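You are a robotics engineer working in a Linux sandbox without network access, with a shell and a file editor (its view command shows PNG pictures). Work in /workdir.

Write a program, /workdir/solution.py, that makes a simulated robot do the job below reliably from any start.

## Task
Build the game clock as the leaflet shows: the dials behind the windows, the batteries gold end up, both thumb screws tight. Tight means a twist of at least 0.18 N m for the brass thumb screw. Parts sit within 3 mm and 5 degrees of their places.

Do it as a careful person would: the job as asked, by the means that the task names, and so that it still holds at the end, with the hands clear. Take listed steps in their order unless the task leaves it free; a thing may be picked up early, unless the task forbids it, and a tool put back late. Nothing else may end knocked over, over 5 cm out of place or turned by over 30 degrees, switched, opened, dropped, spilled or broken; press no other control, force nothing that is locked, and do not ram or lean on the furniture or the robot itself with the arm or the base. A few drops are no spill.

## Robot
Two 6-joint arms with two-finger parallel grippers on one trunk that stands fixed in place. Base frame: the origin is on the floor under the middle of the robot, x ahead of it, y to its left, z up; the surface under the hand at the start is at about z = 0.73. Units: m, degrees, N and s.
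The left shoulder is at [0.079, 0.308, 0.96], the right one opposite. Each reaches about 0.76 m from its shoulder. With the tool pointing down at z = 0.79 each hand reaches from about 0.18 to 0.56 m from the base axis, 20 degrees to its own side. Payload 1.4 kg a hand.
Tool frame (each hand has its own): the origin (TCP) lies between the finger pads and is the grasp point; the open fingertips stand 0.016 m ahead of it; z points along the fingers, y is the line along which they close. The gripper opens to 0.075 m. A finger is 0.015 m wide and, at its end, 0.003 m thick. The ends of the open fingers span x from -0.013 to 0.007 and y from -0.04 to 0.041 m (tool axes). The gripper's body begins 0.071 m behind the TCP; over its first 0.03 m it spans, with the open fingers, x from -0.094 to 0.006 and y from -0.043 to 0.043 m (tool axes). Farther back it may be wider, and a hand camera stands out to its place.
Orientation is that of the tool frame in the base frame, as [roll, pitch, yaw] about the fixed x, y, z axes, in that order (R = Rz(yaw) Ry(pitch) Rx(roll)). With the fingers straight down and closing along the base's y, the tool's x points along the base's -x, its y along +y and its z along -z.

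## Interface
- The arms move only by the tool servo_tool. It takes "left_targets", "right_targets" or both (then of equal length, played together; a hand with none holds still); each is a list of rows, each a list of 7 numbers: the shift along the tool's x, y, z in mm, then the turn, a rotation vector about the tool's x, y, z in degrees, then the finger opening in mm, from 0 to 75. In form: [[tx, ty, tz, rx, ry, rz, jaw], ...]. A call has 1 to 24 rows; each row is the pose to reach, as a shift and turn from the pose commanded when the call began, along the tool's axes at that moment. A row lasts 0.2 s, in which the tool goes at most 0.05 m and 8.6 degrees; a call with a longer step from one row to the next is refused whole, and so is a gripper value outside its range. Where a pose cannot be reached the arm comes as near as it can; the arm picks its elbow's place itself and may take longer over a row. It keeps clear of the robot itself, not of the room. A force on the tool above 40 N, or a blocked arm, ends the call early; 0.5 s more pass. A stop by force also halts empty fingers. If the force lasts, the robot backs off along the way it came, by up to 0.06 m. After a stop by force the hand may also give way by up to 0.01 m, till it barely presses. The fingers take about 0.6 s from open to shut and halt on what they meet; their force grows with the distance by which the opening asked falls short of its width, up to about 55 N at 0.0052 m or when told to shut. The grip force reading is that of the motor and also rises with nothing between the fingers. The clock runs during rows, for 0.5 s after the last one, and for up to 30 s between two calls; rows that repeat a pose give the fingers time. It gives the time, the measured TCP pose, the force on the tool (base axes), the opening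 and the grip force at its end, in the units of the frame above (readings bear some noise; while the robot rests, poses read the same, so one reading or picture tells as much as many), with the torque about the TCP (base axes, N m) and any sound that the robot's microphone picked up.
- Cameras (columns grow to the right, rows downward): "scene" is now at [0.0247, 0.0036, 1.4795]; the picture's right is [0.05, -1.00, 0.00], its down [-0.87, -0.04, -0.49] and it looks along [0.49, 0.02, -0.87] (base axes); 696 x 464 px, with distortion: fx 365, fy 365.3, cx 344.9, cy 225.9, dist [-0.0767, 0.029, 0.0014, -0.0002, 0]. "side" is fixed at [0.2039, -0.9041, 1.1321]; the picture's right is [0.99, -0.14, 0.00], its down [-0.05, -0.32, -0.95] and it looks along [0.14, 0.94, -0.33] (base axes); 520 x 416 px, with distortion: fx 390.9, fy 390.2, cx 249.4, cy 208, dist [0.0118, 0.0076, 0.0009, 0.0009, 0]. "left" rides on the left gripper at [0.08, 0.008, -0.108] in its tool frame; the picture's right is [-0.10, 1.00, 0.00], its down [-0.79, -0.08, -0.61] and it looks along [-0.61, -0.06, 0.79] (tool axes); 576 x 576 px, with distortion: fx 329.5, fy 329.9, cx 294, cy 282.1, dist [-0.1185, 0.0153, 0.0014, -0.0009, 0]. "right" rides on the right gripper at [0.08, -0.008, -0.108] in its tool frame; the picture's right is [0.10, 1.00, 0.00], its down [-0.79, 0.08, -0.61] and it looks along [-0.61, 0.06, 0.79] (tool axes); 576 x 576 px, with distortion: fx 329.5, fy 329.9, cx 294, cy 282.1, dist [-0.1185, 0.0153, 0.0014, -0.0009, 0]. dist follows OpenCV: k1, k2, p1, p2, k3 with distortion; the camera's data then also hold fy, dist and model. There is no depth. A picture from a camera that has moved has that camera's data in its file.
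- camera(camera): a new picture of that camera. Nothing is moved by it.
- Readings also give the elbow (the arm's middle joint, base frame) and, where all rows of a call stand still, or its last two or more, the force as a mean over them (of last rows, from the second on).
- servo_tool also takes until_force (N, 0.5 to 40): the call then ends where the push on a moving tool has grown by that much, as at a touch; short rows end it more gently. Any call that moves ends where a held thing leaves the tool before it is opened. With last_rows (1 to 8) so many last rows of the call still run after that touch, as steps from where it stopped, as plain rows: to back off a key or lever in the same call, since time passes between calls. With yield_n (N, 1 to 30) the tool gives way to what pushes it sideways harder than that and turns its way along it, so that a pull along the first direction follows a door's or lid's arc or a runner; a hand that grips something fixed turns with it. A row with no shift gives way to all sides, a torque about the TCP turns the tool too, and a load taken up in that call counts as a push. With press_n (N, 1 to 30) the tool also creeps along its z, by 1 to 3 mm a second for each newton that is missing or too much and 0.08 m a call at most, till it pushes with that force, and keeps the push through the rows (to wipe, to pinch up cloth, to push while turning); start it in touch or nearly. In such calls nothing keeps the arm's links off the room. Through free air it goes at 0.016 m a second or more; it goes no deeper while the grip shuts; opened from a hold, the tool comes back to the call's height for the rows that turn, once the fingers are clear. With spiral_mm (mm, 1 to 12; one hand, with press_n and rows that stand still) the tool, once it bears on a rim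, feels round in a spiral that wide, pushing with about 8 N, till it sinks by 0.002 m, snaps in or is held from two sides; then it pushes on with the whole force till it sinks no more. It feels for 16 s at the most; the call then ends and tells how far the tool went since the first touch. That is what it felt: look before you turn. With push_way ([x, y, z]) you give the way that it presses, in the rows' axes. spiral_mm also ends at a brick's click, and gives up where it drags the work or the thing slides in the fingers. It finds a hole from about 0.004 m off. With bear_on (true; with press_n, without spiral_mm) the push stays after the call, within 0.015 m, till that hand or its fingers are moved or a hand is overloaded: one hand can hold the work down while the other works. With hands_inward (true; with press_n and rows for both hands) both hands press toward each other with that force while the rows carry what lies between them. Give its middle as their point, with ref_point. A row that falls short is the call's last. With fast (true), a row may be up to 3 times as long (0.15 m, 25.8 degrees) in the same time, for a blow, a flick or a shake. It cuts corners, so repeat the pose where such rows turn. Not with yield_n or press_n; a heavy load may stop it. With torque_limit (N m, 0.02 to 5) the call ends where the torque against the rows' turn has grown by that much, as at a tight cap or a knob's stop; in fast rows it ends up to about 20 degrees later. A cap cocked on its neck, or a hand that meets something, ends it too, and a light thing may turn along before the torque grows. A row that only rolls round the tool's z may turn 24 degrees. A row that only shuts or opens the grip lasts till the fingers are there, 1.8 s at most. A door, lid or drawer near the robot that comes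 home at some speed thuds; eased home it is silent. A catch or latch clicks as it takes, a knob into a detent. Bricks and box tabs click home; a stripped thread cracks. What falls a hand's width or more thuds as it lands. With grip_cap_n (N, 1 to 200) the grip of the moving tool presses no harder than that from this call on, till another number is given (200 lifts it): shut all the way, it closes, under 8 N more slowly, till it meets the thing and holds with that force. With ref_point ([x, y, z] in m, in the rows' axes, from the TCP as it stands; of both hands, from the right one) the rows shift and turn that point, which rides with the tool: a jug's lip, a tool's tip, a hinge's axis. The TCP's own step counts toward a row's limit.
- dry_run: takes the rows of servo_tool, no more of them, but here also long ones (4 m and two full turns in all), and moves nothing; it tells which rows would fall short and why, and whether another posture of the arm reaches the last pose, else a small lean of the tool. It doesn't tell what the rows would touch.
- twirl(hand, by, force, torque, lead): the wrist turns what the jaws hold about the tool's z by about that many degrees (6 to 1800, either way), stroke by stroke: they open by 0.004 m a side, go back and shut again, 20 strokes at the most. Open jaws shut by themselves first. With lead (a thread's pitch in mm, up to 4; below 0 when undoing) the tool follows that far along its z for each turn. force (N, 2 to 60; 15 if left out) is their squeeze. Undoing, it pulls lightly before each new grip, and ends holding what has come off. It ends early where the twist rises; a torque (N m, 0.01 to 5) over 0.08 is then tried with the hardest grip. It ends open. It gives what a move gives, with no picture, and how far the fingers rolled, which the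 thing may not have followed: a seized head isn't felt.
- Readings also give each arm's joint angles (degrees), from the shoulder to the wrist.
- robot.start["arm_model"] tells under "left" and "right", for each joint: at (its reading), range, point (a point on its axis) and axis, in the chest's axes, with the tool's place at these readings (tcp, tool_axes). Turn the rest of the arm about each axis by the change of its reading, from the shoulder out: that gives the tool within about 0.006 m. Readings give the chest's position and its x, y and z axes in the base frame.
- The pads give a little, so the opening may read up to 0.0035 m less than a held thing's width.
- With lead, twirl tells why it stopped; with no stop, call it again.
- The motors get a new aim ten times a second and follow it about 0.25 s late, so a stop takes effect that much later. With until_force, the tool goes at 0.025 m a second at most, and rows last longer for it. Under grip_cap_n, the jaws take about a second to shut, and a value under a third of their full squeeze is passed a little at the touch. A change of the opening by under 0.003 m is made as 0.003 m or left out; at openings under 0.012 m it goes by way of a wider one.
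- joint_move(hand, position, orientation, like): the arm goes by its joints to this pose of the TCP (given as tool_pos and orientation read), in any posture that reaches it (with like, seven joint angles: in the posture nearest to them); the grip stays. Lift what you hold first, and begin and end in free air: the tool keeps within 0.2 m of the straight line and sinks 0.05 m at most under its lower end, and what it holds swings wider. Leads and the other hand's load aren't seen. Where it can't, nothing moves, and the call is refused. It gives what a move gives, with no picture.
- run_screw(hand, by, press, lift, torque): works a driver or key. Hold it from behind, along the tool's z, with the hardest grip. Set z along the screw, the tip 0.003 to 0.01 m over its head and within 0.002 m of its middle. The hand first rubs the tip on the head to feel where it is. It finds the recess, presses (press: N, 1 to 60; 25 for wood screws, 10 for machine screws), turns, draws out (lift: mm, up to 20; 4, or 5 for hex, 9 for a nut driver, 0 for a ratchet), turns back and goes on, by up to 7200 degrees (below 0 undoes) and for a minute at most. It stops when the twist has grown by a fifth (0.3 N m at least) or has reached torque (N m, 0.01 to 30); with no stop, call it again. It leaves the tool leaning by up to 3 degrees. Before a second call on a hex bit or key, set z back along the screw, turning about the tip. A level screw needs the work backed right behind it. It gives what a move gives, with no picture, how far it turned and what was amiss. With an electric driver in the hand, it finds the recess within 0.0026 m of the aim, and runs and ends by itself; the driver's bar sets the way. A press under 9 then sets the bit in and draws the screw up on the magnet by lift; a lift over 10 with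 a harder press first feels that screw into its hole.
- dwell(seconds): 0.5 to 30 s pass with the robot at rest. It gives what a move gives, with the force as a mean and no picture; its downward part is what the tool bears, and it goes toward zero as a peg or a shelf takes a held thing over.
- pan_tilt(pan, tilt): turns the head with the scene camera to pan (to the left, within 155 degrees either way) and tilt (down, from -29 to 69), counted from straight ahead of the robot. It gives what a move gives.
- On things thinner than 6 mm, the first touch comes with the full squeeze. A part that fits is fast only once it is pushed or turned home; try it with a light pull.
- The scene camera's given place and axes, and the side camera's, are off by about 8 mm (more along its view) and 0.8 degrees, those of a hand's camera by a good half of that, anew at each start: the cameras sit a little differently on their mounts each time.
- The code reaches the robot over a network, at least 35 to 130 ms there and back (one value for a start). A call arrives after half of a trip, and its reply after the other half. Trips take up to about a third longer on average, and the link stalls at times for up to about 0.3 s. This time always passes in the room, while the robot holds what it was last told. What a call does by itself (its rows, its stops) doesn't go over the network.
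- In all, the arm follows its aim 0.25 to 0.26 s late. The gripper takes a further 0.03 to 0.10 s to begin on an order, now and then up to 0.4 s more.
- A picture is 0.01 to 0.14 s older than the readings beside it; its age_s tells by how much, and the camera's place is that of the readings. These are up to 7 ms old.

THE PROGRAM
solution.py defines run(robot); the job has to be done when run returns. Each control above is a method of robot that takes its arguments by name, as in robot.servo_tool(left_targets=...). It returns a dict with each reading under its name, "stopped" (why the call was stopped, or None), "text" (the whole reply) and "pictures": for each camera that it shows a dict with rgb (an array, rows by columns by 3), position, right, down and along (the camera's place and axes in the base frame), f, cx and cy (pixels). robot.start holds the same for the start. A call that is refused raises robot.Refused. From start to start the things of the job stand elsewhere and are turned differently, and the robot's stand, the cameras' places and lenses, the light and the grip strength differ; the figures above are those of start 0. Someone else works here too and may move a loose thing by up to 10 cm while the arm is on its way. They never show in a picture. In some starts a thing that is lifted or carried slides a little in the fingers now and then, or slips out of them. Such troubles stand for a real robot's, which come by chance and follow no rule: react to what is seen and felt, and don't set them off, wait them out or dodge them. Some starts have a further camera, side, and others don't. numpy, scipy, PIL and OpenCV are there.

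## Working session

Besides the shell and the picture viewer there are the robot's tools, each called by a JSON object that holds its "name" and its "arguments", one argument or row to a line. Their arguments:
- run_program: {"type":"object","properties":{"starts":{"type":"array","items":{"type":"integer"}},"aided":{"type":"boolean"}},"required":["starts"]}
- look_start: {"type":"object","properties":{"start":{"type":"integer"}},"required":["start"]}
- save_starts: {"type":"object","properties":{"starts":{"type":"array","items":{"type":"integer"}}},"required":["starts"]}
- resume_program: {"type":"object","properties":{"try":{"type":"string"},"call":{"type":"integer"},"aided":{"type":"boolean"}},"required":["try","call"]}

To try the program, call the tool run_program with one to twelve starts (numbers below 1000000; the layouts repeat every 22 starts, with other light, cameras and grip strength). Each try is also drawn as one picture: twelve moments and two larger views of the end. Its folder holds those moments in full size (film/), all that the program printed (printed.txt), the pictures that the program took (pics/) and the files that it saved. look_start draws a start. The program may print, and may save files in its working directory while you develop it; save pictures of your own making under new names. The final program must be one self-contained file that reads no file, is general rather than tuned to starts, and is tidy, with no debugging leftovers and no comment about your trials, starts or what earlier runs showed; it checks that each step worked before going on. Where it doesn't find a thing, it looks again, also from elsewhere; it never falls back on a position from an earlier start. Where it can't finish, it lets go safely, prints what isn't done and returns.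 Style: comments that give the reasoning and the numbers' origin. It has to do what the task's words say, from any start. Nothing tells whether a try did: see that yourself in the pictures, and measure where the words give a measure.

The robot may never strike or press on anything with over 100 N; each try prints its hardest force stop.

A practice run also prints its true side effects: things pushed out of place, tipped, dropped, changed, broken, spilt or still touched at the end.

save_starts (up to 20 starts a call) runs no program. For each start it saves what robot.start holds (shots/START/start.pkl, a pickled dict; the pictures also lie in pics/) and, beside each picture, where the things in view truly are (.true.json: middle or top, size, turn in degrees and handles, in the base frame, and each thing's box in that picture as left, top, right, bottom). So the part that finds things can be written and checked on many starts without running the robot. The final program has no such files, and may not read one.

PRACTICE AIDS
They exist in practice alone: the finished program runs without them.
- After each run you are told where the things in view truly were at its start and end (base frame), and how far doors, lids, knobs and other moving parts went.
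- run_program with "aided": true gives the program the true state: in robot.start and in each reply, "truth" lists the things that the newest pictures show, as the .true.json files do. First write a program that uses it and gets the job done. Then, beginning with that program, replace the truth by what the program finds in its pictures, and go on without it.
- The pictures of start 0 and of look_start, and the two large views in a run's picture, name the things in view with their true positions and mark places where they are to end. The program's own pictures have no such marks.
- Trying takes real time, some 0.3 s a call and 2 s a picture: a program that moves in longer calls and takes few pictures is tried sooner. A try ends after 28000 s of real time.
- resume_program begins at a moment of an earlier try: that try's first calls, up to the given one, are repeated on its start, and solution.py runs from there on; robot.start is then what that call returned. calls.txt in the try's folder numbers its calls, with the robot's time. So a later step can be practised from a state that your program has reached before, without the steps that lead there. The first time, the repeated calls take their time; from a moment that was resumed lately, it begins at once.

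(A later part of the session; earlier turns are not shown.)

{"name": "run_program", "arguments": {
  "starts": [115,122,124,128,110,112,114,116,117,119,121,123]
}}

```text
start 115: the program ran to its end; ended at 1975 s after 1019 calls; force stops 1, the hardest at 40 N; side effects: none; picture: runs/036_start115/film.png
truly, at the start (base frame, m): wooden clock case middle [0.561, 0.127, 0.782], turned 104.0 degrees; clear dial pane middle [0.623, 0.365, 0.778], turned -92.0 degrees; clock movement middle [0.433, 0.594, 0.768], turned -3.0 degrees; blue battery middle [0.505, 0.269, 0.755], turned -180.0 degrees; black clock plunger middle [0.56, 0.307, 0.75], turned 124.0 degrees; clock movement middle [0.503, -0.136, 0.768], turned -43.0 degrees; blue battery middle [0.458, -0.235, 0.755], turned 179.0 degrees; white clock plunger middle [0.354, -0.03, 0.75], turned 41.0 degrees; orange rocker bar middle [0.405, 0.26, 0.734], turned -40.0 degrees; wooden clock top middle [0.731, -0.146, 0.745], turned 91.0 degrees; brass thumb screw middle [0.358, 0.397, 0.739], turned -100.0 degrees; brass thumb screw middle [0.365, -0.165, 0.739], turned -76.0 degrees; small parts holder middle [0.41, 0.42, 0.741], turned -90.0 degrees; small parts holder middle [0.41, -0.18, 0.741], turned -90.0 degrees; pane holder middle [0.624, 0.365, 0.74], turned -92.0 degrees; rocker rest middle [0.445, 0.12, 0.736], turned -90.0 degrees
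truly, at the end (base frame, m): wooden clock case middle [0.369, 0.207, 0.782], turned 91.0 degrees; clear dial pane middle [0.398, 0.209, 0.785], turned 91.0 degrees; clock movement middle [0.38, 0.164, 0.784], turned 91.0 degrees; blue battery middle [0.351, 0.164, 0.801], turned -153.0 degrees; black clock plunger middle [0.56, 0.307, 0.75], turned 124.0 degrees; clock movement middle [0.38, 0.25, 0.784], turned 91.0 degrees; blue battery middle [0.349, 0.25, 0.801], turned -29.0 degrees; white clock plunger middle [0.354, -0.03, 0.75], turned 41.0 degrees; orange rocker bar middle [0.37, 0.207, 0.826], turned -89.0 degrees; wooden clock top middle [0.731, -0.146, 0.745], turned 91.0 degrees; brass thumb screw middle [0.358, 0.397, 0.739], turned -100.0 degrees; brass thumb screw middle [0.365, -0.165, 0.739], turned -76.0 degrees; small parts holder middle [0.41, 0.42, 0.741], turned -90.0 degrees; small parts holder middle [0.41, -0.18, 0.741], turned -90.0 degrees
2x the case is not where it was. | 1x the left arm was stopped: stopped in row 11 (left hand): the force on the tool pa | 2x the movement does not go in. | 3x the left arm did not get where it was sent. | 3x the movement is not where it was. | 1x the case has moved, or the movement in the fingers. | 1x the rocker lies otherwise than it seemed. | 1x the battery is not where it was. | 2x the battery lies otherwise than it seemed. | 2x the case has moved, or the battery in the fingers. | 1x the top lies otherwise than it seemed. | 1x Giving up on the top (part 7).

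start 122: the program ran to its end; ended at 1289 s after 681 calls; force stops 0; side effects: none; picture: runs/036_start122/film.png
truly, at the start (base frame, m): wooden clock case middle [0.609, 0.195, 0.782], turned 85.0 degrees; clear dial pane middle [0.558, 0.42, 0.778], turned -102.0 degrees; clock movement middle [0.461, 0.462, 0.768], turned 163.0 degrees; blue battery middle [0.376, 0.568, 0.755], turned 8.0 degrees; black clock plunger middle [0.47, 0.306, 0.75], turned -110.0 degrees; clock movement middle [0.497, 0.127, 0.768], turned -82.0 degrees; blue battery middle [0.443, 0.218, 0.755], turned 111.0 degrees; white clock plunger middle [0.451, -0.11, 0.75], turned -82.0 degrees; orange rocker bar middle [0.415, -0.019, 0.734], turned 140.0 degrees; wooden clock top middle [0.536, -0.176, 0.745], turned 80.0 degrees; brass thumb screw middle [0.532, 0.27, 0.739], turned -21.0 degrees; brass thumb screw middle [0.596, 0.02, 0.739], turned 89.0 degrees; small parts holder middle [0.31, 0.42, 0.741], turned -90.0 degrees; rocker rest middle [0.345, 0.12, 0.736], turned -90.0 degrees; small parts holder middle [0.31, -0.18, 0.741], turned -90.0 degrees; pane holder middle [0.559, 0.42, 0.74], turned -102.0 degrees
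truly, at the end (base frame, m): wooden clock case middle [0.335, 0.263, 0.782], turned 46.0 degrees; clear dial pane middle [0.354, 0.242, 0.785], turned -134.0 degrees; clock movement middle [0.311, 0.225, 0.784], turned 46.0 degrees; blue battery middle [0.291, 0.246, 0.801], turned 16.0 degrees; black clock plunger middle [0.304, 0.232, 0.85], turned 120.0 degrees; clock movement middle [0.372, 0.286, 0.784], turned 46.0 degrees; blue battery middle [0.351, 0.307, 0.801], turned 68.0 degrees; white clock plunger middle [0.365, 0.294, 0.85], turned -26.0 degrees; orange rocker bar middle [0.334, 0.262, 0.826], turned -135.0 degrees; wooden clock top middle [0.335, 0.263, 0.843], turned 46.0 degrees; brass thumb screw middle [0.402, 0.33, 0.841], turned 126.0 degrees; brass thumb screw middle [0.269, 0.195, 0.841], turned -61.0 degrees; small parts holder middle [0.31, 0.42, 0.741], turned -90.0 degrees; small parts holder middle [0.31, -0.18, 0.741], turned -90.0 degrees
1x the case is not where it was. | 1x The clock is built; its screws took 0.26 and 0.26 N m.

start 124: the program ran to its end; ended at 1319 s after 665 calls; force stops 0; side effects: none; picture: runs/036_start124/film.png
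truly, at the start (base frame, m): wooden clock case middle [0.546, 0.032, 0.782], turned -79.0 degrees; clear dial pane middle [0.496, 0.299, 0.778], turned -115.0 degrees; clock movement middle [0.455, 0.487, 0.768], turned -63.0 degrees; blue battery middle [0.355, 0.513, 0.755], turned 120.0 degrees; black clock plunger middle [0.374, 0.283, 0.75], turned -167.0 degrees; clock movement middle [0.484, -0.26, 0.768], turned 33.0 degrees; blue battery middle [0.201, -0.263, 0.755], turned 161.0 degrees; white clock plunger middle [0.399, 0.07, 0.75], turned 77.0 degrees; orange rocker bar middle [0.369, 0.159, 0.734], turned 22.0 degrees; wooden clock top middle [0.327, -0.098, 0.745], turned 175.0 degrees; brass thumb screw middle [0.461, 0.038, 0.739], turned -47.0 degrees; brass thumb screw middle [0.199, -0.2, 0.739], turned 139.0 degrees; rocker rest middle [0.295, 0.02, 0.736], turned -90.0 degrees; small parts holder middle [0.26, 0.32, 0.741], turned -90.0 degrees; small parts holder middle [0.26, -0.28, 0.741], turned -90.0 degrees; pane holder middle [0.496, 0.298, 0.74], turned -115.0 degrees
truly, at the end (base frame, m): wooden clock case middle [0.297, 0.45, 0.782], turned -46.0 degrees; clear dial pane middle [0.276, 0.431, 0.785], turned 134.0 degrees; clock movement middle [0.259, 0.473, 0.784], turned -46.0 degrees; blue battery middle [0.281, 0.494, 0.801], turned 135.0 degrees; black clock plunger middle [0.267, 0.481, 0.85], turned -132.0 degrees; clock movement middle [0.319, 0.412, 0.784], turned -46.0 degrees; blue battery middle [0.34, 0.433, 0.801], turned -1.0 degrees; white clock plunger middle [0.327, 0.419, 0.85], turned 1.0 degrees; orange rocker bar middle [0.296, 0.45, 0.826], turned 134.0 degrees; wooden clock top middle [0.297, 0.451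, 0.843], turned 134.0 degrees; brass thumb screw middle [0.23, 0.518, 0.841], turned -77.0 degrees; brass thumb screw middle [0.363, 0.382, 0.841], turned -97.0 degrees; small parts holder middle [0.26, 0.32, 0.741], turned -90.0 degrees; small parts holder middle [0.26, -0.28, 0.741], turned -90.0 degrees
1x the screw is not where it was. | 1x The clock is built; its screws took 0.26 and 0.29 N m.

start 128: the program ran to its end; ended at 1357 s after 693 calls; force stops 0; side effects: none; picture: runs/036_start128/film.png
truly, at the start (base frame, m): wooden clock case middle [0.556, -0.051, 0.782], turned 83.0 degrees; clear dial pane middle [0.538, 0.205, 0.778], turned -80.0 degrees; clock movement middle [0.72, -0.04, 0.768], turned -138.0 degrees; blue battery middle [0.466, 0.263, 0.755], turned -26.0 degrees; black clock plunger middle [0.423, 0.334, 0.75], turned 18.0 degrees; clock movement middle [0.489, -0.229, 0.768], turned 90.0 degrees; blue battery middle [0.366, -0.144, 0.755], turned 57.0 degrees; white clock plunger middle [0.463, -0.598, 0.75], turned 25.0 degrees; orange rocker bar middle [0.417, 0.064, 0.734], turned -12.0 degrees; wooden clock top middle [0.631, -0.322, 0.745], turned -86.0 degrees; brass thumb screw middle [0.348, 0.243, 0.739], turned 61.0 degrees; brass thumb screw middle [0.457, -0.365, 0.742], turned 92.0 degrees; small parts holder middle [0.41, 0.22, 0.741], turned -90.0 degrees; rocker rest middle [0.445, -0.08, 0.736], turned -90.0 degrees; pane holder middle [0.539, 0.206, 0.74], turned -80.0 degrees; small parts holder middle [0.41, -0.38, 0.741], turned -90.0 degrees
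truly, at the end (base frame, m): wooden clock case middle [0.375, 0.008, 0.782], turned 86.0 degrees; clear dial pane middle [0.404, 0.007, 0.785], turned -94.0 degrees; clock movement middle [0.39, 0.051, 0.784], turned 87.0 degrees; blue battery middle [0.353, -0.033, 0.801], turned -99.0 degrees; black clock plunger middle [0.372, -0.034, 0.85], turned 28.0 degrees; clock movement middle [0.384, -0.035, 0.784], turned 86.0 degrees; blue battery middle [0.359, 0.053, 0.801], turned 118.0 degrees; white clock plunger middle [0.378, 0.051, 0.85], turned 26.0 degrees; orange rocker bar middle [0.376, 0.009, 0.826], turned -93.0 degrees; wooden clock top middle [0.375, 0.009, 0.843], turned -94.0 degrees; brass thumb screw middle [0.369, -0.086, 0.841], turned -156.0 degrees; brass thumb screw middle [0.382, 0.103, 0.841], turned 66.0 degrees; small parts holder middle [0.41, 0.22, 0.741], turned -90.0 degrees; small parts holder middle [0.41, -0.38, 0.741], turned -90.0 degrees
1x The clock is built; its screws took 0.30 and 0.27 N m.

start 110: the program ran to its end; ended at 1287 s after 661 calls; force stops 0; side effects: none; picture: runs/036_start110/film.png
truly, at the start (base frame, m): wooden clock case middle [0.52, -0.025, 0.782], turned -93.0 degrees; clear dial pane middle [0.498, 0.262, 0.778], turned -110.0 degrees; clock movement middle [0.393, 0.336, 0.768], turned -1.0 degrees; blue battery middle [0.491, 0.139, 0.755], turned 164.0 degrees; black clock plunger middle [0.336, 0.451, 0.75], turned -176.0 degrees; clock movement middle [0.55, -0.243, 0.768], turned 63.0 degrees; blue battery middle [0.243, -0.35, 0.755], turned -173.0 degrees; white clock plunger middle [0.35, -0.141, 0.75], turned 53.0 degrees; orange rocker bar middle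 [0.277, 0.116, 0.734], turned 38.0 degrees; wooden clock top middle [0.661, -0.282, 0.745], turned -98.0 degrees; brass thumb screw middle [0.382, 0.117, 0.739], turned -160.0 degrees; brass thumb screw middle [0.427, -0.243, 0.739], turned -70.0 degrees; small parts holder middle [0.31, -0.33, 0.741], turned -90.0 degrees; small parts holder middle [0.31, 0.27, 0.741], turned -90.0 degrees; rocker rest middle [0.345, -0.03, 0.736], turned -90.0 degrees; pane holder middle [0.498, 0.261, 0.74], turned -110.0 degrees
truly, at the end (base frame, m): wooden clock case middle [0.44, -0.032, 0.782], turned -78.0 degrees; clear dial pane middle [0.412, -0.038, 0.785], turned 102.0 degrees; clock movement middle [0.419, 0.007, 0.784], turned -78.0 degrees; blue battery middle [0.45, 0.014, 0.801], turned 115.0 degrees; black clock plunger middle [0.43, 0.01, 0.85], turned 104.0 degrees; clock movement middle [0.438, -0.077, 0.784], turned -78.0 degrees; blue battery middle [0.468, -0.07, 0.801], turned -60.0 degrees; white clock plunger middle [0.448, -0.074, 0.85], turned -118.0 degrees; orange rocker bar middle [0.44, -0.032, 0.826], turned 102.0 degrees; wooden clock top middle [0.44, -0.032, 0.843], turned -78.0 degrees; brass thumb screw middle [0.42, 0.061, 0.841], turned 32.0 degrees; brass thumb screw middle [0.46, -0.125, 0.841], turned -106.0 degrees; small parts holder middle [0.31, -0.33, 0.741], turned -90.0 degrees; small parts holder middle [0.31, 0.27, 0.741], turned -90.0 degrees; pane holder middle [0.498, 0.262, 0.74], turned -110.0 degrees
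1x the top is not where it was. | 1x the screw lies otherwise than it seemed. | 1x The clock is built; its screws took 0.33 and 0.27 N m.

start 112: the program ran to its end; ended at 1230 s after 627 calls; force stops 0; side effects: none; picture: runs/036_start112/film.png
truly, at the start (base frame, m): wooden clock case middle [0.491, -0.005, 0.782], turned 82.0 degrees; clear dial pane middle [0.597, 0.231, 0.778], turned -98.0 degrees; clock movement middle [0.432, 0.211, 0.768], turned 138.0 degrees; blue battery middle [0.411, 0.299, 0.755], turned -49.0 degrees; black clock plunger middle [0.28, 0.056, 0.75], turned -44.0 degrees; clock movement middle [0.594, -0.107, 0.768], turned -137.0 degrees; blue battery middle [0.358, 0.193, 0.755], turned 47.0 degrees; white clock plunger middle [0.429, -0.163, 0.75], turned 105.0 degrees; orange rocker bar middle [0.348, -0.117, 0.734], turned -144.0 degrees; wooden clock top middle [0.502, -0.321, 0.745], turned -92.0 degrees; brass thumb screw middle [0.4, 0.387, 0.739], turned -77.0 degrees; brass thumb screw middle [0.363, -0.334, 0.739], turned -150.0 degrees; rocker rest middle [0.345, 0.02, 0.736], turned -90.0 degrees; small parts holder middle [0.31, -0.28, 0.741], turned -90.0 degrees; small parts holder middle [0.31, 0.32, 0.741], turned -90.0 degrees; pane holder middle [0.598, 0.231, 0.74], turned -98.0 degrees
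truly, at the end (base frame, m): wooden clock case middle [0.286, 0.048, 0.782], turned -89.0 degrees; clear dial pane middle [0.257, 0.047, 0.785], turned 91.0 degrees; clock movement middle [0.273, 0.09, 0.784], turned -89.0 degrees; blue battery middle [0.306, 0.005, 0.801], turned -116.0 degrees; black clock plunger middle [0.285, 0.09, 0.85], turned -24.0 degrees; clock movement middle [0.276, 0.005, 0.784], turned -89.0 degrees; blue battery middle [0.305, 0.091, 0.801], turned 46.0 degrees; white clock plunger middle [0.286, 0.005, 0.85], turned 110.0 degrees; orange rocker bar middle [0.286, 0.047, 0.826], turned -89.0 degrees; wooden clock top middle [0.286, 0.048, 0.843], turned 91.0 degrees; brass thumb screw middle [0.284, 0.143, 0.841], turned 86.0 degrees; brass thumb screw middle [0.288, -0.047, 0.841], turned -79.0 degrees; small parts holder middle [0.31, -0.28, 0.741], turned -90.0 degrees; small parts holder middle [0.31, 0.32, 0.741], turned -90.0 degrees
1x The clock is built; its screws took 0.29 and 0.26 N m.

start 114: the program ran to its end; ended at 1692 s after 852 calls; force stops 0; side effects: none; picture: runs/036_start114/film.png
truly, at the start (base frame, m): wooden clock case middle [0.49, 0.108, 0.782], turned -91.0 degrees; clear dial pane middle [0.512, 0.359, 0.778], turned -95.0 degrees; clock movement middle [0.32, 0.229, 0.768], turned -27.0 degrees; blue battery middle [0.249, 0.305, 0.755], turned -123.0 degrees; black clock plunger middle [0.581, 0.224, 0.75], turned -90.0 degrees; clock movement middle [0.589, -0.026, 0.768], turned -131.0 degrees; blue battery middle [0.56, 0.104, 0.755], turned -31.0 degrees; white clock plunger middle [0.401, -0.19, 0.75], turned 169.0 degrees; orange rocker bar middle [0.277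, 0.084, 0.734], turned 117.0 degrees; wooden clock top middle [0.509, -0.229, 0.745], turned -90.0 degrees; brass thumb screw middle [0.405, 0.265, 0.739], turned 79.0 degrees; brass thumb screw middle [0.605, -0.164, 0.739], turned -30.0 degrees; rocker rest middle [0.345, 0.07, 0.736], turned -90.0 degrees; small parts holder middle [0.31, -0.23, 0.741], turned -90.0 degrees; small parts holder middle [0.31, 0.37, 0.741], turned -90.0 degrees; pane holder middle [0.513, 0.359, 0.74], turned -95.0 degrees
truly, at the end (base frame, m): wooden clock case middle [0.294, -0.063, 0.781], turned -159.0 degrees; clear dial pane middle [0.284, -0.036, 0.784], turned 21.0 degrees; clock movement middle [0.331, -0.036, 0.783], turned -159.0 degrees; blue battery middle [0.341, -0.065, 0.801], turned 91.0 degrees; black clock plunger middle [0.334, -0.048, 0.849], turned -147.0 degrees; clock movement middle [0.25, -0.066, 0.782], turned -159.0 degrees; blue battery middle [0.261, -0.096, 0.8], turned -111.0 degrees; white clock plunger middle [0.253, -0.078, 0.848], turned 107.0 degrees; orange rocker bar middle [0.293, -0.062, 0.825], turned 21.0 degrees; wooden clock top middle [0.294, -0.063, 0.842], turned 21.0 degrees; brass thumb screw middle [0.382, -0.029, 0.842], turned 122.0 degrees; brass thumb screw middle [0.204, -0.096, 0.839], turned -81.0 degrees; small parts holder middle [0.31, 0.37, 0.741], turned -90.0 degrees; small parts holder middle [0.31, -0.23, 0.741], turned -90.0 degrees
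3x the pane does not go in. | 1x the case is not where it was. | 1x the top lies otherwise than it seemed. | 1x The clock is built; its screws took 0.29 and 0.30 N m.

start 116: the program ran to its end; ended at 1463 s after 740 calls; force stops 0; side effects: none; picture: runs/036_start116/film.png
truly, at the start (base frame, m): wooden clock case middle [0.54, 0.12, 0.782], turned -91.0 degrees; clear dial pane middle [0.467, 0.401, 0.778], turned -86.0 degrees; clock movement middle [0.635, 0.216, 0.768], turned -99.0 degrees; blue battery middle [0.475, 0.064, 0.759], turned -97.0 degrees; black clock plunger middle [0.316, 0.214, 0.75], turned -179.0 degrees; clock movement middle [0.47, -0.116, 0.768], turned 113.0 degrees; blue battery middle [0.548, -0.29, 0.755], turned 50.0 degrees; white clock plunger middle [0.34, -0.372, 0.75], turned 6.0 degrees; orange rocker bar middle [0.375, 0.032, 0.734], turned -53.0 degrees; wooden clock top middle [0.622, -0.158, 0.745], turned -139.0 degrees; brass thumb screw middle [0.488, 0.273, 0.739], turned 36.0 degrees; brass thumb screw middle [0.479, -0.017, 0.739], turned 18.0 degrees; small parts holder middle [0.36, -0.18, 0.741], turned -90.0 degrees; rocker rest middle [0.463, 0.062, 0.736], turned -89.0 degrees; small parts holder middle [0.36, 0.42, 0.741], turned -90.0 degrees; pane holder middle [0.468, 0.401, 0.74], turned -86.0 degrees
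truly, at the end (base frame, m): wooden clock case middle [0.42, 0.169, 0.782], turned -161.0 degrees; clear dial pane middle [0.411, 0.195, 0.785], turned -161.0 degrees; clock movement middle [0.457, 0.193, 0.784], turned -161.0 degrees; blue battery middle [0.467, 0.165, 0.801], turned -144.0 degrees; black clock plunger middle [0.461, 0.183, 0.85], turned -162.0 degrees; clock movement middle [0.376, 0.165, 0.784], turned -161.0 degrees; blue battery middle [0.386, 0.136, 0.801], turned 132.0 degrees; white clock plunger middle [0.38, 0.154, 0.85], turned 78.0 degrees; orange rocker bar middle [0.42, 0.169, 0.826], turned 18.0 degrees; wooden clock top middle [0.421, 0.168, 0.843], turned -161.0 degrees; brass thumb screw middle [0.33, 0.137, 0.841], turned 57.0 degrees; brass thumb screw middle [0.51, 0.2, 0.841], turned 46.0 degrees; small parts holder middle [0.36, 0.42, 0.741], turned -90.0 degrees; small parts holder middle [0.36, -0.18, 0.741], turned -90.0 degrees; pane holder middle [0.467, 0.401, 0.74], turned -86.0 degrees
1x the case is not where it was. | 1x The clock is built; its screws took 0.28 and 0.31 N m.

start 117: the program ran to its end; ended at 844 s after 458 calls; force stops 0; side effects: none; picture: runs/036_start117/film.png
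truly, at the start (base frame, m): wooden clock case middle [0.502, -0.073, 0.782], turned 88.0 degrees; clear dial pane middle [0.601, 0.165, 0.778], turned -100.0 degrees; clock movement middle [0.502, 0.143, 0.768], turned -144.0 degrees; blue battery middle [0.5, 0.205, 0.755], turned 158.0 degrees; black clock plunger middle [0.249, 0.252, 0.75], turned 102.0 degrees; clock movement middle [0.417, -0.492, 0.768], turned -155.0 degrees; blue battery middle [0.325, -0.211, 0.755], turned -165.0 degrees; white clock plunger middle [0.553, -0.225, 0.75], turned -8.0 degrees; orange rocker bar middle [0.38, -0.021, 0.744], turned -8.0 degrees; wooden clock top middle [0.558, -0.342, 0.745], turned 17.0 degrees; brass thumb screw middle [0.296, 0.046, 0.739], turned 63.0 degrees; brass thumb screw middle [0.372, -0.261, 0.739], turned -131.0 degrees; small parts holder middle [0.31, -0.38, 0.741], turned -90.0 degrees; rocker rest middle [0.374, 0.028, 0.736], turned -75.0 degrees; small parts holder middle [0.31, 0.22, 0.741], turned -90.0 degrees; pane holder middle [0.601, 0.165, 0.74], turned -100.0 degrees
truly, at the end (base frame, m): wooden clock case middle [0.368, -0.134, 0.782], turned 150.0 degrees; clear dial pane middle [0.382, -0.11, 0.785], turned -30.0 degrees; clock movement middle [0.336, -0.103, 0.784], turned 150.0 degrees; black clock plunger middle [0.405, -0.156, 0.85], turned 44.0 degrees; clock movement middle [0.411, -0.147, 0.784], turned 150.0 degrees; blue battery middle [0.396, -0.172, 0.801], turned -32.0 degrees; white clock plunger middle [0.755, 0.162, 0.742], turned 136.0 degrees; orange rocker bar middle [0.369, -0.134, 0.826], turned -29.0 degrees; wooden clock top middle [0.368, -0.135, 0.843], turned -30.0 degrees; brass thumb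 screw middle [0.296, 0.046, 0.739], turned 63.0 degrees; brass thumb screw middle [0.372, -0.261, 0.739], turned -131.0 degrees; small parts holder middle [0.31, -0.38, 0.741], turned -90.0 degrees; small parts holder middle [0.31, 0.22, 0.741], turned -90.0 degrees
1x the hand does not get down to the pane. | 1x the case is not where it was. | 2x the white plunger is not where it was. | 7x the white plunger lies otherwise than it seemed. | 3x there is no way to bring the white plunger to its place. | 1x Giving up on the white plunger (part 9).

start 119: the program ran to its end; ended at 1447 s after 744 calls; force stops 0; side effects: none; picture: runs/036_start119/film.png
truly, at the start (base frame, m): wooden clock case middle [0.621, 0.017, 0.782], turned -72.0 degrees; clear dial pane middle [0.666, 0.276, 0.778], turned -99.0 degrees; clock movement middle [0.352, 0.2, 0.768], turned 4.0 degrees; blue battery middle [0.469, 0.069, 0.755], turned -21.0 degrees; black clock plunger middle [0.521, 0.443, 0.75], turned -26.0 degrees; clock movement middle [0.328, -0.132, 0.768], turned -90.0 degrees; blue battery middle [0.472, -0.247, 0.755], turned 83.0 degrees; white clock plunger middle [0.659, -0.227, 0.75], turned -143.0 degrees; orange rocker bar middle [0.47, -0.1, 0.734], turned -99.0 degrees; wooden clock top middle [0.572, -0.222, 0.745], turned -88.0 degrees; brass thumb screw middle [0.506, 0.195, 0.739], turned -159.0 degrees; brass thumb screw middle [0.489, -0.348, 0.739], turned 49.0 degrees; small parts holder middle [0.36, -0.28, 0.741], turned -90.0 degrees; small parts holder middle [0.463, 0.412, 0.741], turned -122.0 degrees; rocker rest middle [0.395, 0.02, 0.736], turned -90.0 degrees
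truly, at the end (base frame, m): wooden clock case middle [0.327, 0.205, 0.782], turned -91.0 degrees; clear dial pane middle [0.298, 0.205, 0.785], turned 89.0 degrees; clock movement middle [0.315, 0.248, 0.784], turned -91.0 degrees; blue battery middle [0.347, 0.248, 0.801], turned -81.0 degrees; black clock plunger middle [0.327, 0.248, 0.85], turned 36.0 degrees; clock movement middle [0.316, 0.163, 0.784], turned -91.0 degrees; blue battery middle [0.345, 0.162, 0.801], turned 129.0 degrees; white clock plunger middle [0.326, 0.162, 0.85], turned -135.0 degrees; orange rocker bar middle [0.326, 0.205, 0.826], turned -91.0 degrees; wooden clock top middle [0.326, 0.205, 0.843], turned -91.0 degrees; brass thumb screw middle [0.326, 0.11, 0.841], turned 83.0 degrees; brass thumb screw middle [0.328, 0.3, 0.841], turned -178.0 degrees; small parts holder middle [0.36, -0.28, 0.741], turned -90.0 degrees; small parts holder middle [0.463, 0.412, 0.741], turned -122.0 degrees
1x the case can't be made out from above it. | 2x the hand does not get down to the pane. | 1x something is in the way above the pane. | 1x a place is out of the right arm's reach. | 1x The clock is built; its screws took 0.30 and 0.28 N m.

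start 121: the program ran to its end; ended at 1535 s after 793 calls; force stops 0; side effects: none; picture: runs/036_start121/film.png
truly, at the start (base frame, m): wooden clock case middle [0.576, 0.162, 0.782], turned -130.0 degrees; clear dial pane middle [0.622, 0.407, 0.778], turned -103.0 degrees; clock movement middle [0.377, 0.665, 0.768], turned -170.0 degrees; blue battery middle [0.52, 0.318, 0.755], turned -1.0 degrees; black clock plunger middle [0.489, 0.384, 0.75], turned -111.0 degrees; clock movement middle [0.452, -0.156, 0.768], turned 87.0 degrees; blue battery middle [0.537, -0.245, 0.755], turned -115.0 degrees; white clock plunger middle [0.422, 0.102, 0.75], turned 151.0 degrees; orange rocker bar middle [0.357, 0.279, 0.739], turned -155.0 degrees; wooden clock top middle [0.589, -0.064, 0.745], turned 132.0 degrees; brass thumb screw middle [0.479, 0.46, 0.739], turned -105.0 degrees; brass thumb screw middle [0.428, -0.075, 0.739], turned -36.0 degrees; small parts holder middle [0.36, 0.47, 0.741], turned -90.0 degrees; small parts holder middle [0.36, -0.13, 0.741], turned -90.0 degrees; rocker rest middle [0.378, 0.313, 0.736], turned -61.0 degrees
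truly, at the end (base frame, m): wooden clock case middle [0.327, 0.081, 0.782], turned 89.0 degrees; clear dial pane middle [0.355, 0.08, 0.785], turned 89.0 degrees; clock movement middle [0.338, 0.038, 0.784], turned 89.0 degrees; blue battery middle [0.308, 0.124, 0.801], turned -65.0 degrees; black clock plunger middle [0.326, 0.038, 0.85], turned -148.0 degrees; clock movement middle [0.34, 0.124, 0.784], turned 89.0 degrees; blue battery middle [0.307, 0.039, 0.801], turned 141.0 degrees; white clock plunger middle [0.328, 0.124, 0.85], turned -139.0 degrees; orange rocker bar middle [0.328, 0.081, 0.826], turned 88.0 degrees; wooden clock top middle [0.327, 0.081, 0.843], turned 89.0 degrees; brass thumb screw middle [0.325, -0.014, 0.841], turned 114.0 degrees; brass thumb screw middle [0.329, 0.176, 0.841], turned -175.0 degrees; small parts holder middle [0.36, 0.47, 0.741], turned -90.0 degrees; small parts holder middle [0.36, -0.13, 0.741], turned -90.0 degrees; rocker rest middle [0.378, 0.313, 0.736], turned -61.0 degrees
2x the case is not where it was. | 1x The clock is built; its screws took 0.30 and 0.31 N m.

start 123: the program ran to its end; ended at 1283 s after 653 calls; force stops 0; side effects: none; picture: runs/036_start123/film.png
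truly, at the start (base frame, m): wooden clock case middle [0.607, 0.096, 0.782], turned -93.0 degrees; clear dial pane middle [0.619, 0.357, 0.778], turned -88.0 degrees; clock movement middle [0.55, 0.391, 0.768], turned -106.0 degrees; blue battery middle [0.483, 0.12, 0.755], turned 133.0 degrees; black clock plunger middle [0.33, 0.238, 0.75], turned 101.0 degrees; clock movement middle [0.507, -0.33, 0.768], turned -108.0 degrees; blue battery middle [0.462, -0.109, 0.755], turned 22.0 degrees; white clock plunger middle [0.41, -0.109, 0.75], turned -66.0 degrees; orange rocker bar middle [0.41, 0.101, 0.736], turned -143.0 degrees; wooden clock top middle [0.599, -0.171, 0.745], turned 43.0 degrees; brass thumb screw middle [0.449, 0.184, 0.739], turned 167.0 degrees; brass thumb screw middle [0.456, -0.198, 0.739], turned -157.0 degrees; small parts holder middle [0.36, -0.23, 0.741], turned -90.0 degrees; rocker rest middle [0.353, 0.069, 0.736], turned -93.0 degrees; small parts holder middle [0.36, 0.37, 0.741], turned -90.0 degrees
truly, at the end (base frame, m): wooden clock case middle [0.403, 0.225, 0.782], turned -147.0 degrees; clear dial pane middle [0.388, 0.249, 0.785], turned -147.0 degrees; clock movement middle [0.433, 0.259, 0.784], turned -147.0 degrees; blue battery middle [0.45, 0.232, 0.801], turned 119.0 degrees; black clock plunger middle [0.44, 0.248, 0.85], turned -172.0 degrees; clock movement middle [0.362, 0.211, 0.784], turned -147.0 degrees; blue battery middle [0.377, 0.185, 0.801], turned 13.0 degrees; white clock plunger middle [0.368, 0.201, 0.85], turned 34.0 degrees; orange rocker bar middle [0.403, 0.225, 0.826], turned -147.0 degrees; wooden clock top middle [0.404, 0.225, 0.843], turned 33.0 degrees; brass thumb screw middle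 [0.483, 0.277, 0.841], turned -155.0 degrees; brass thumb screw middle [0.323, 0.173, 0.841], turned -139.0 degrees; small parts holder middle [0.36, 0.37, 0.741], turned -90.0 degrees; small parts holder middle [0.36, -0.23, 0.741], turned -90.0 degrees
1x The clock is built; its screws took 0.28 and 0.32 N m.
```

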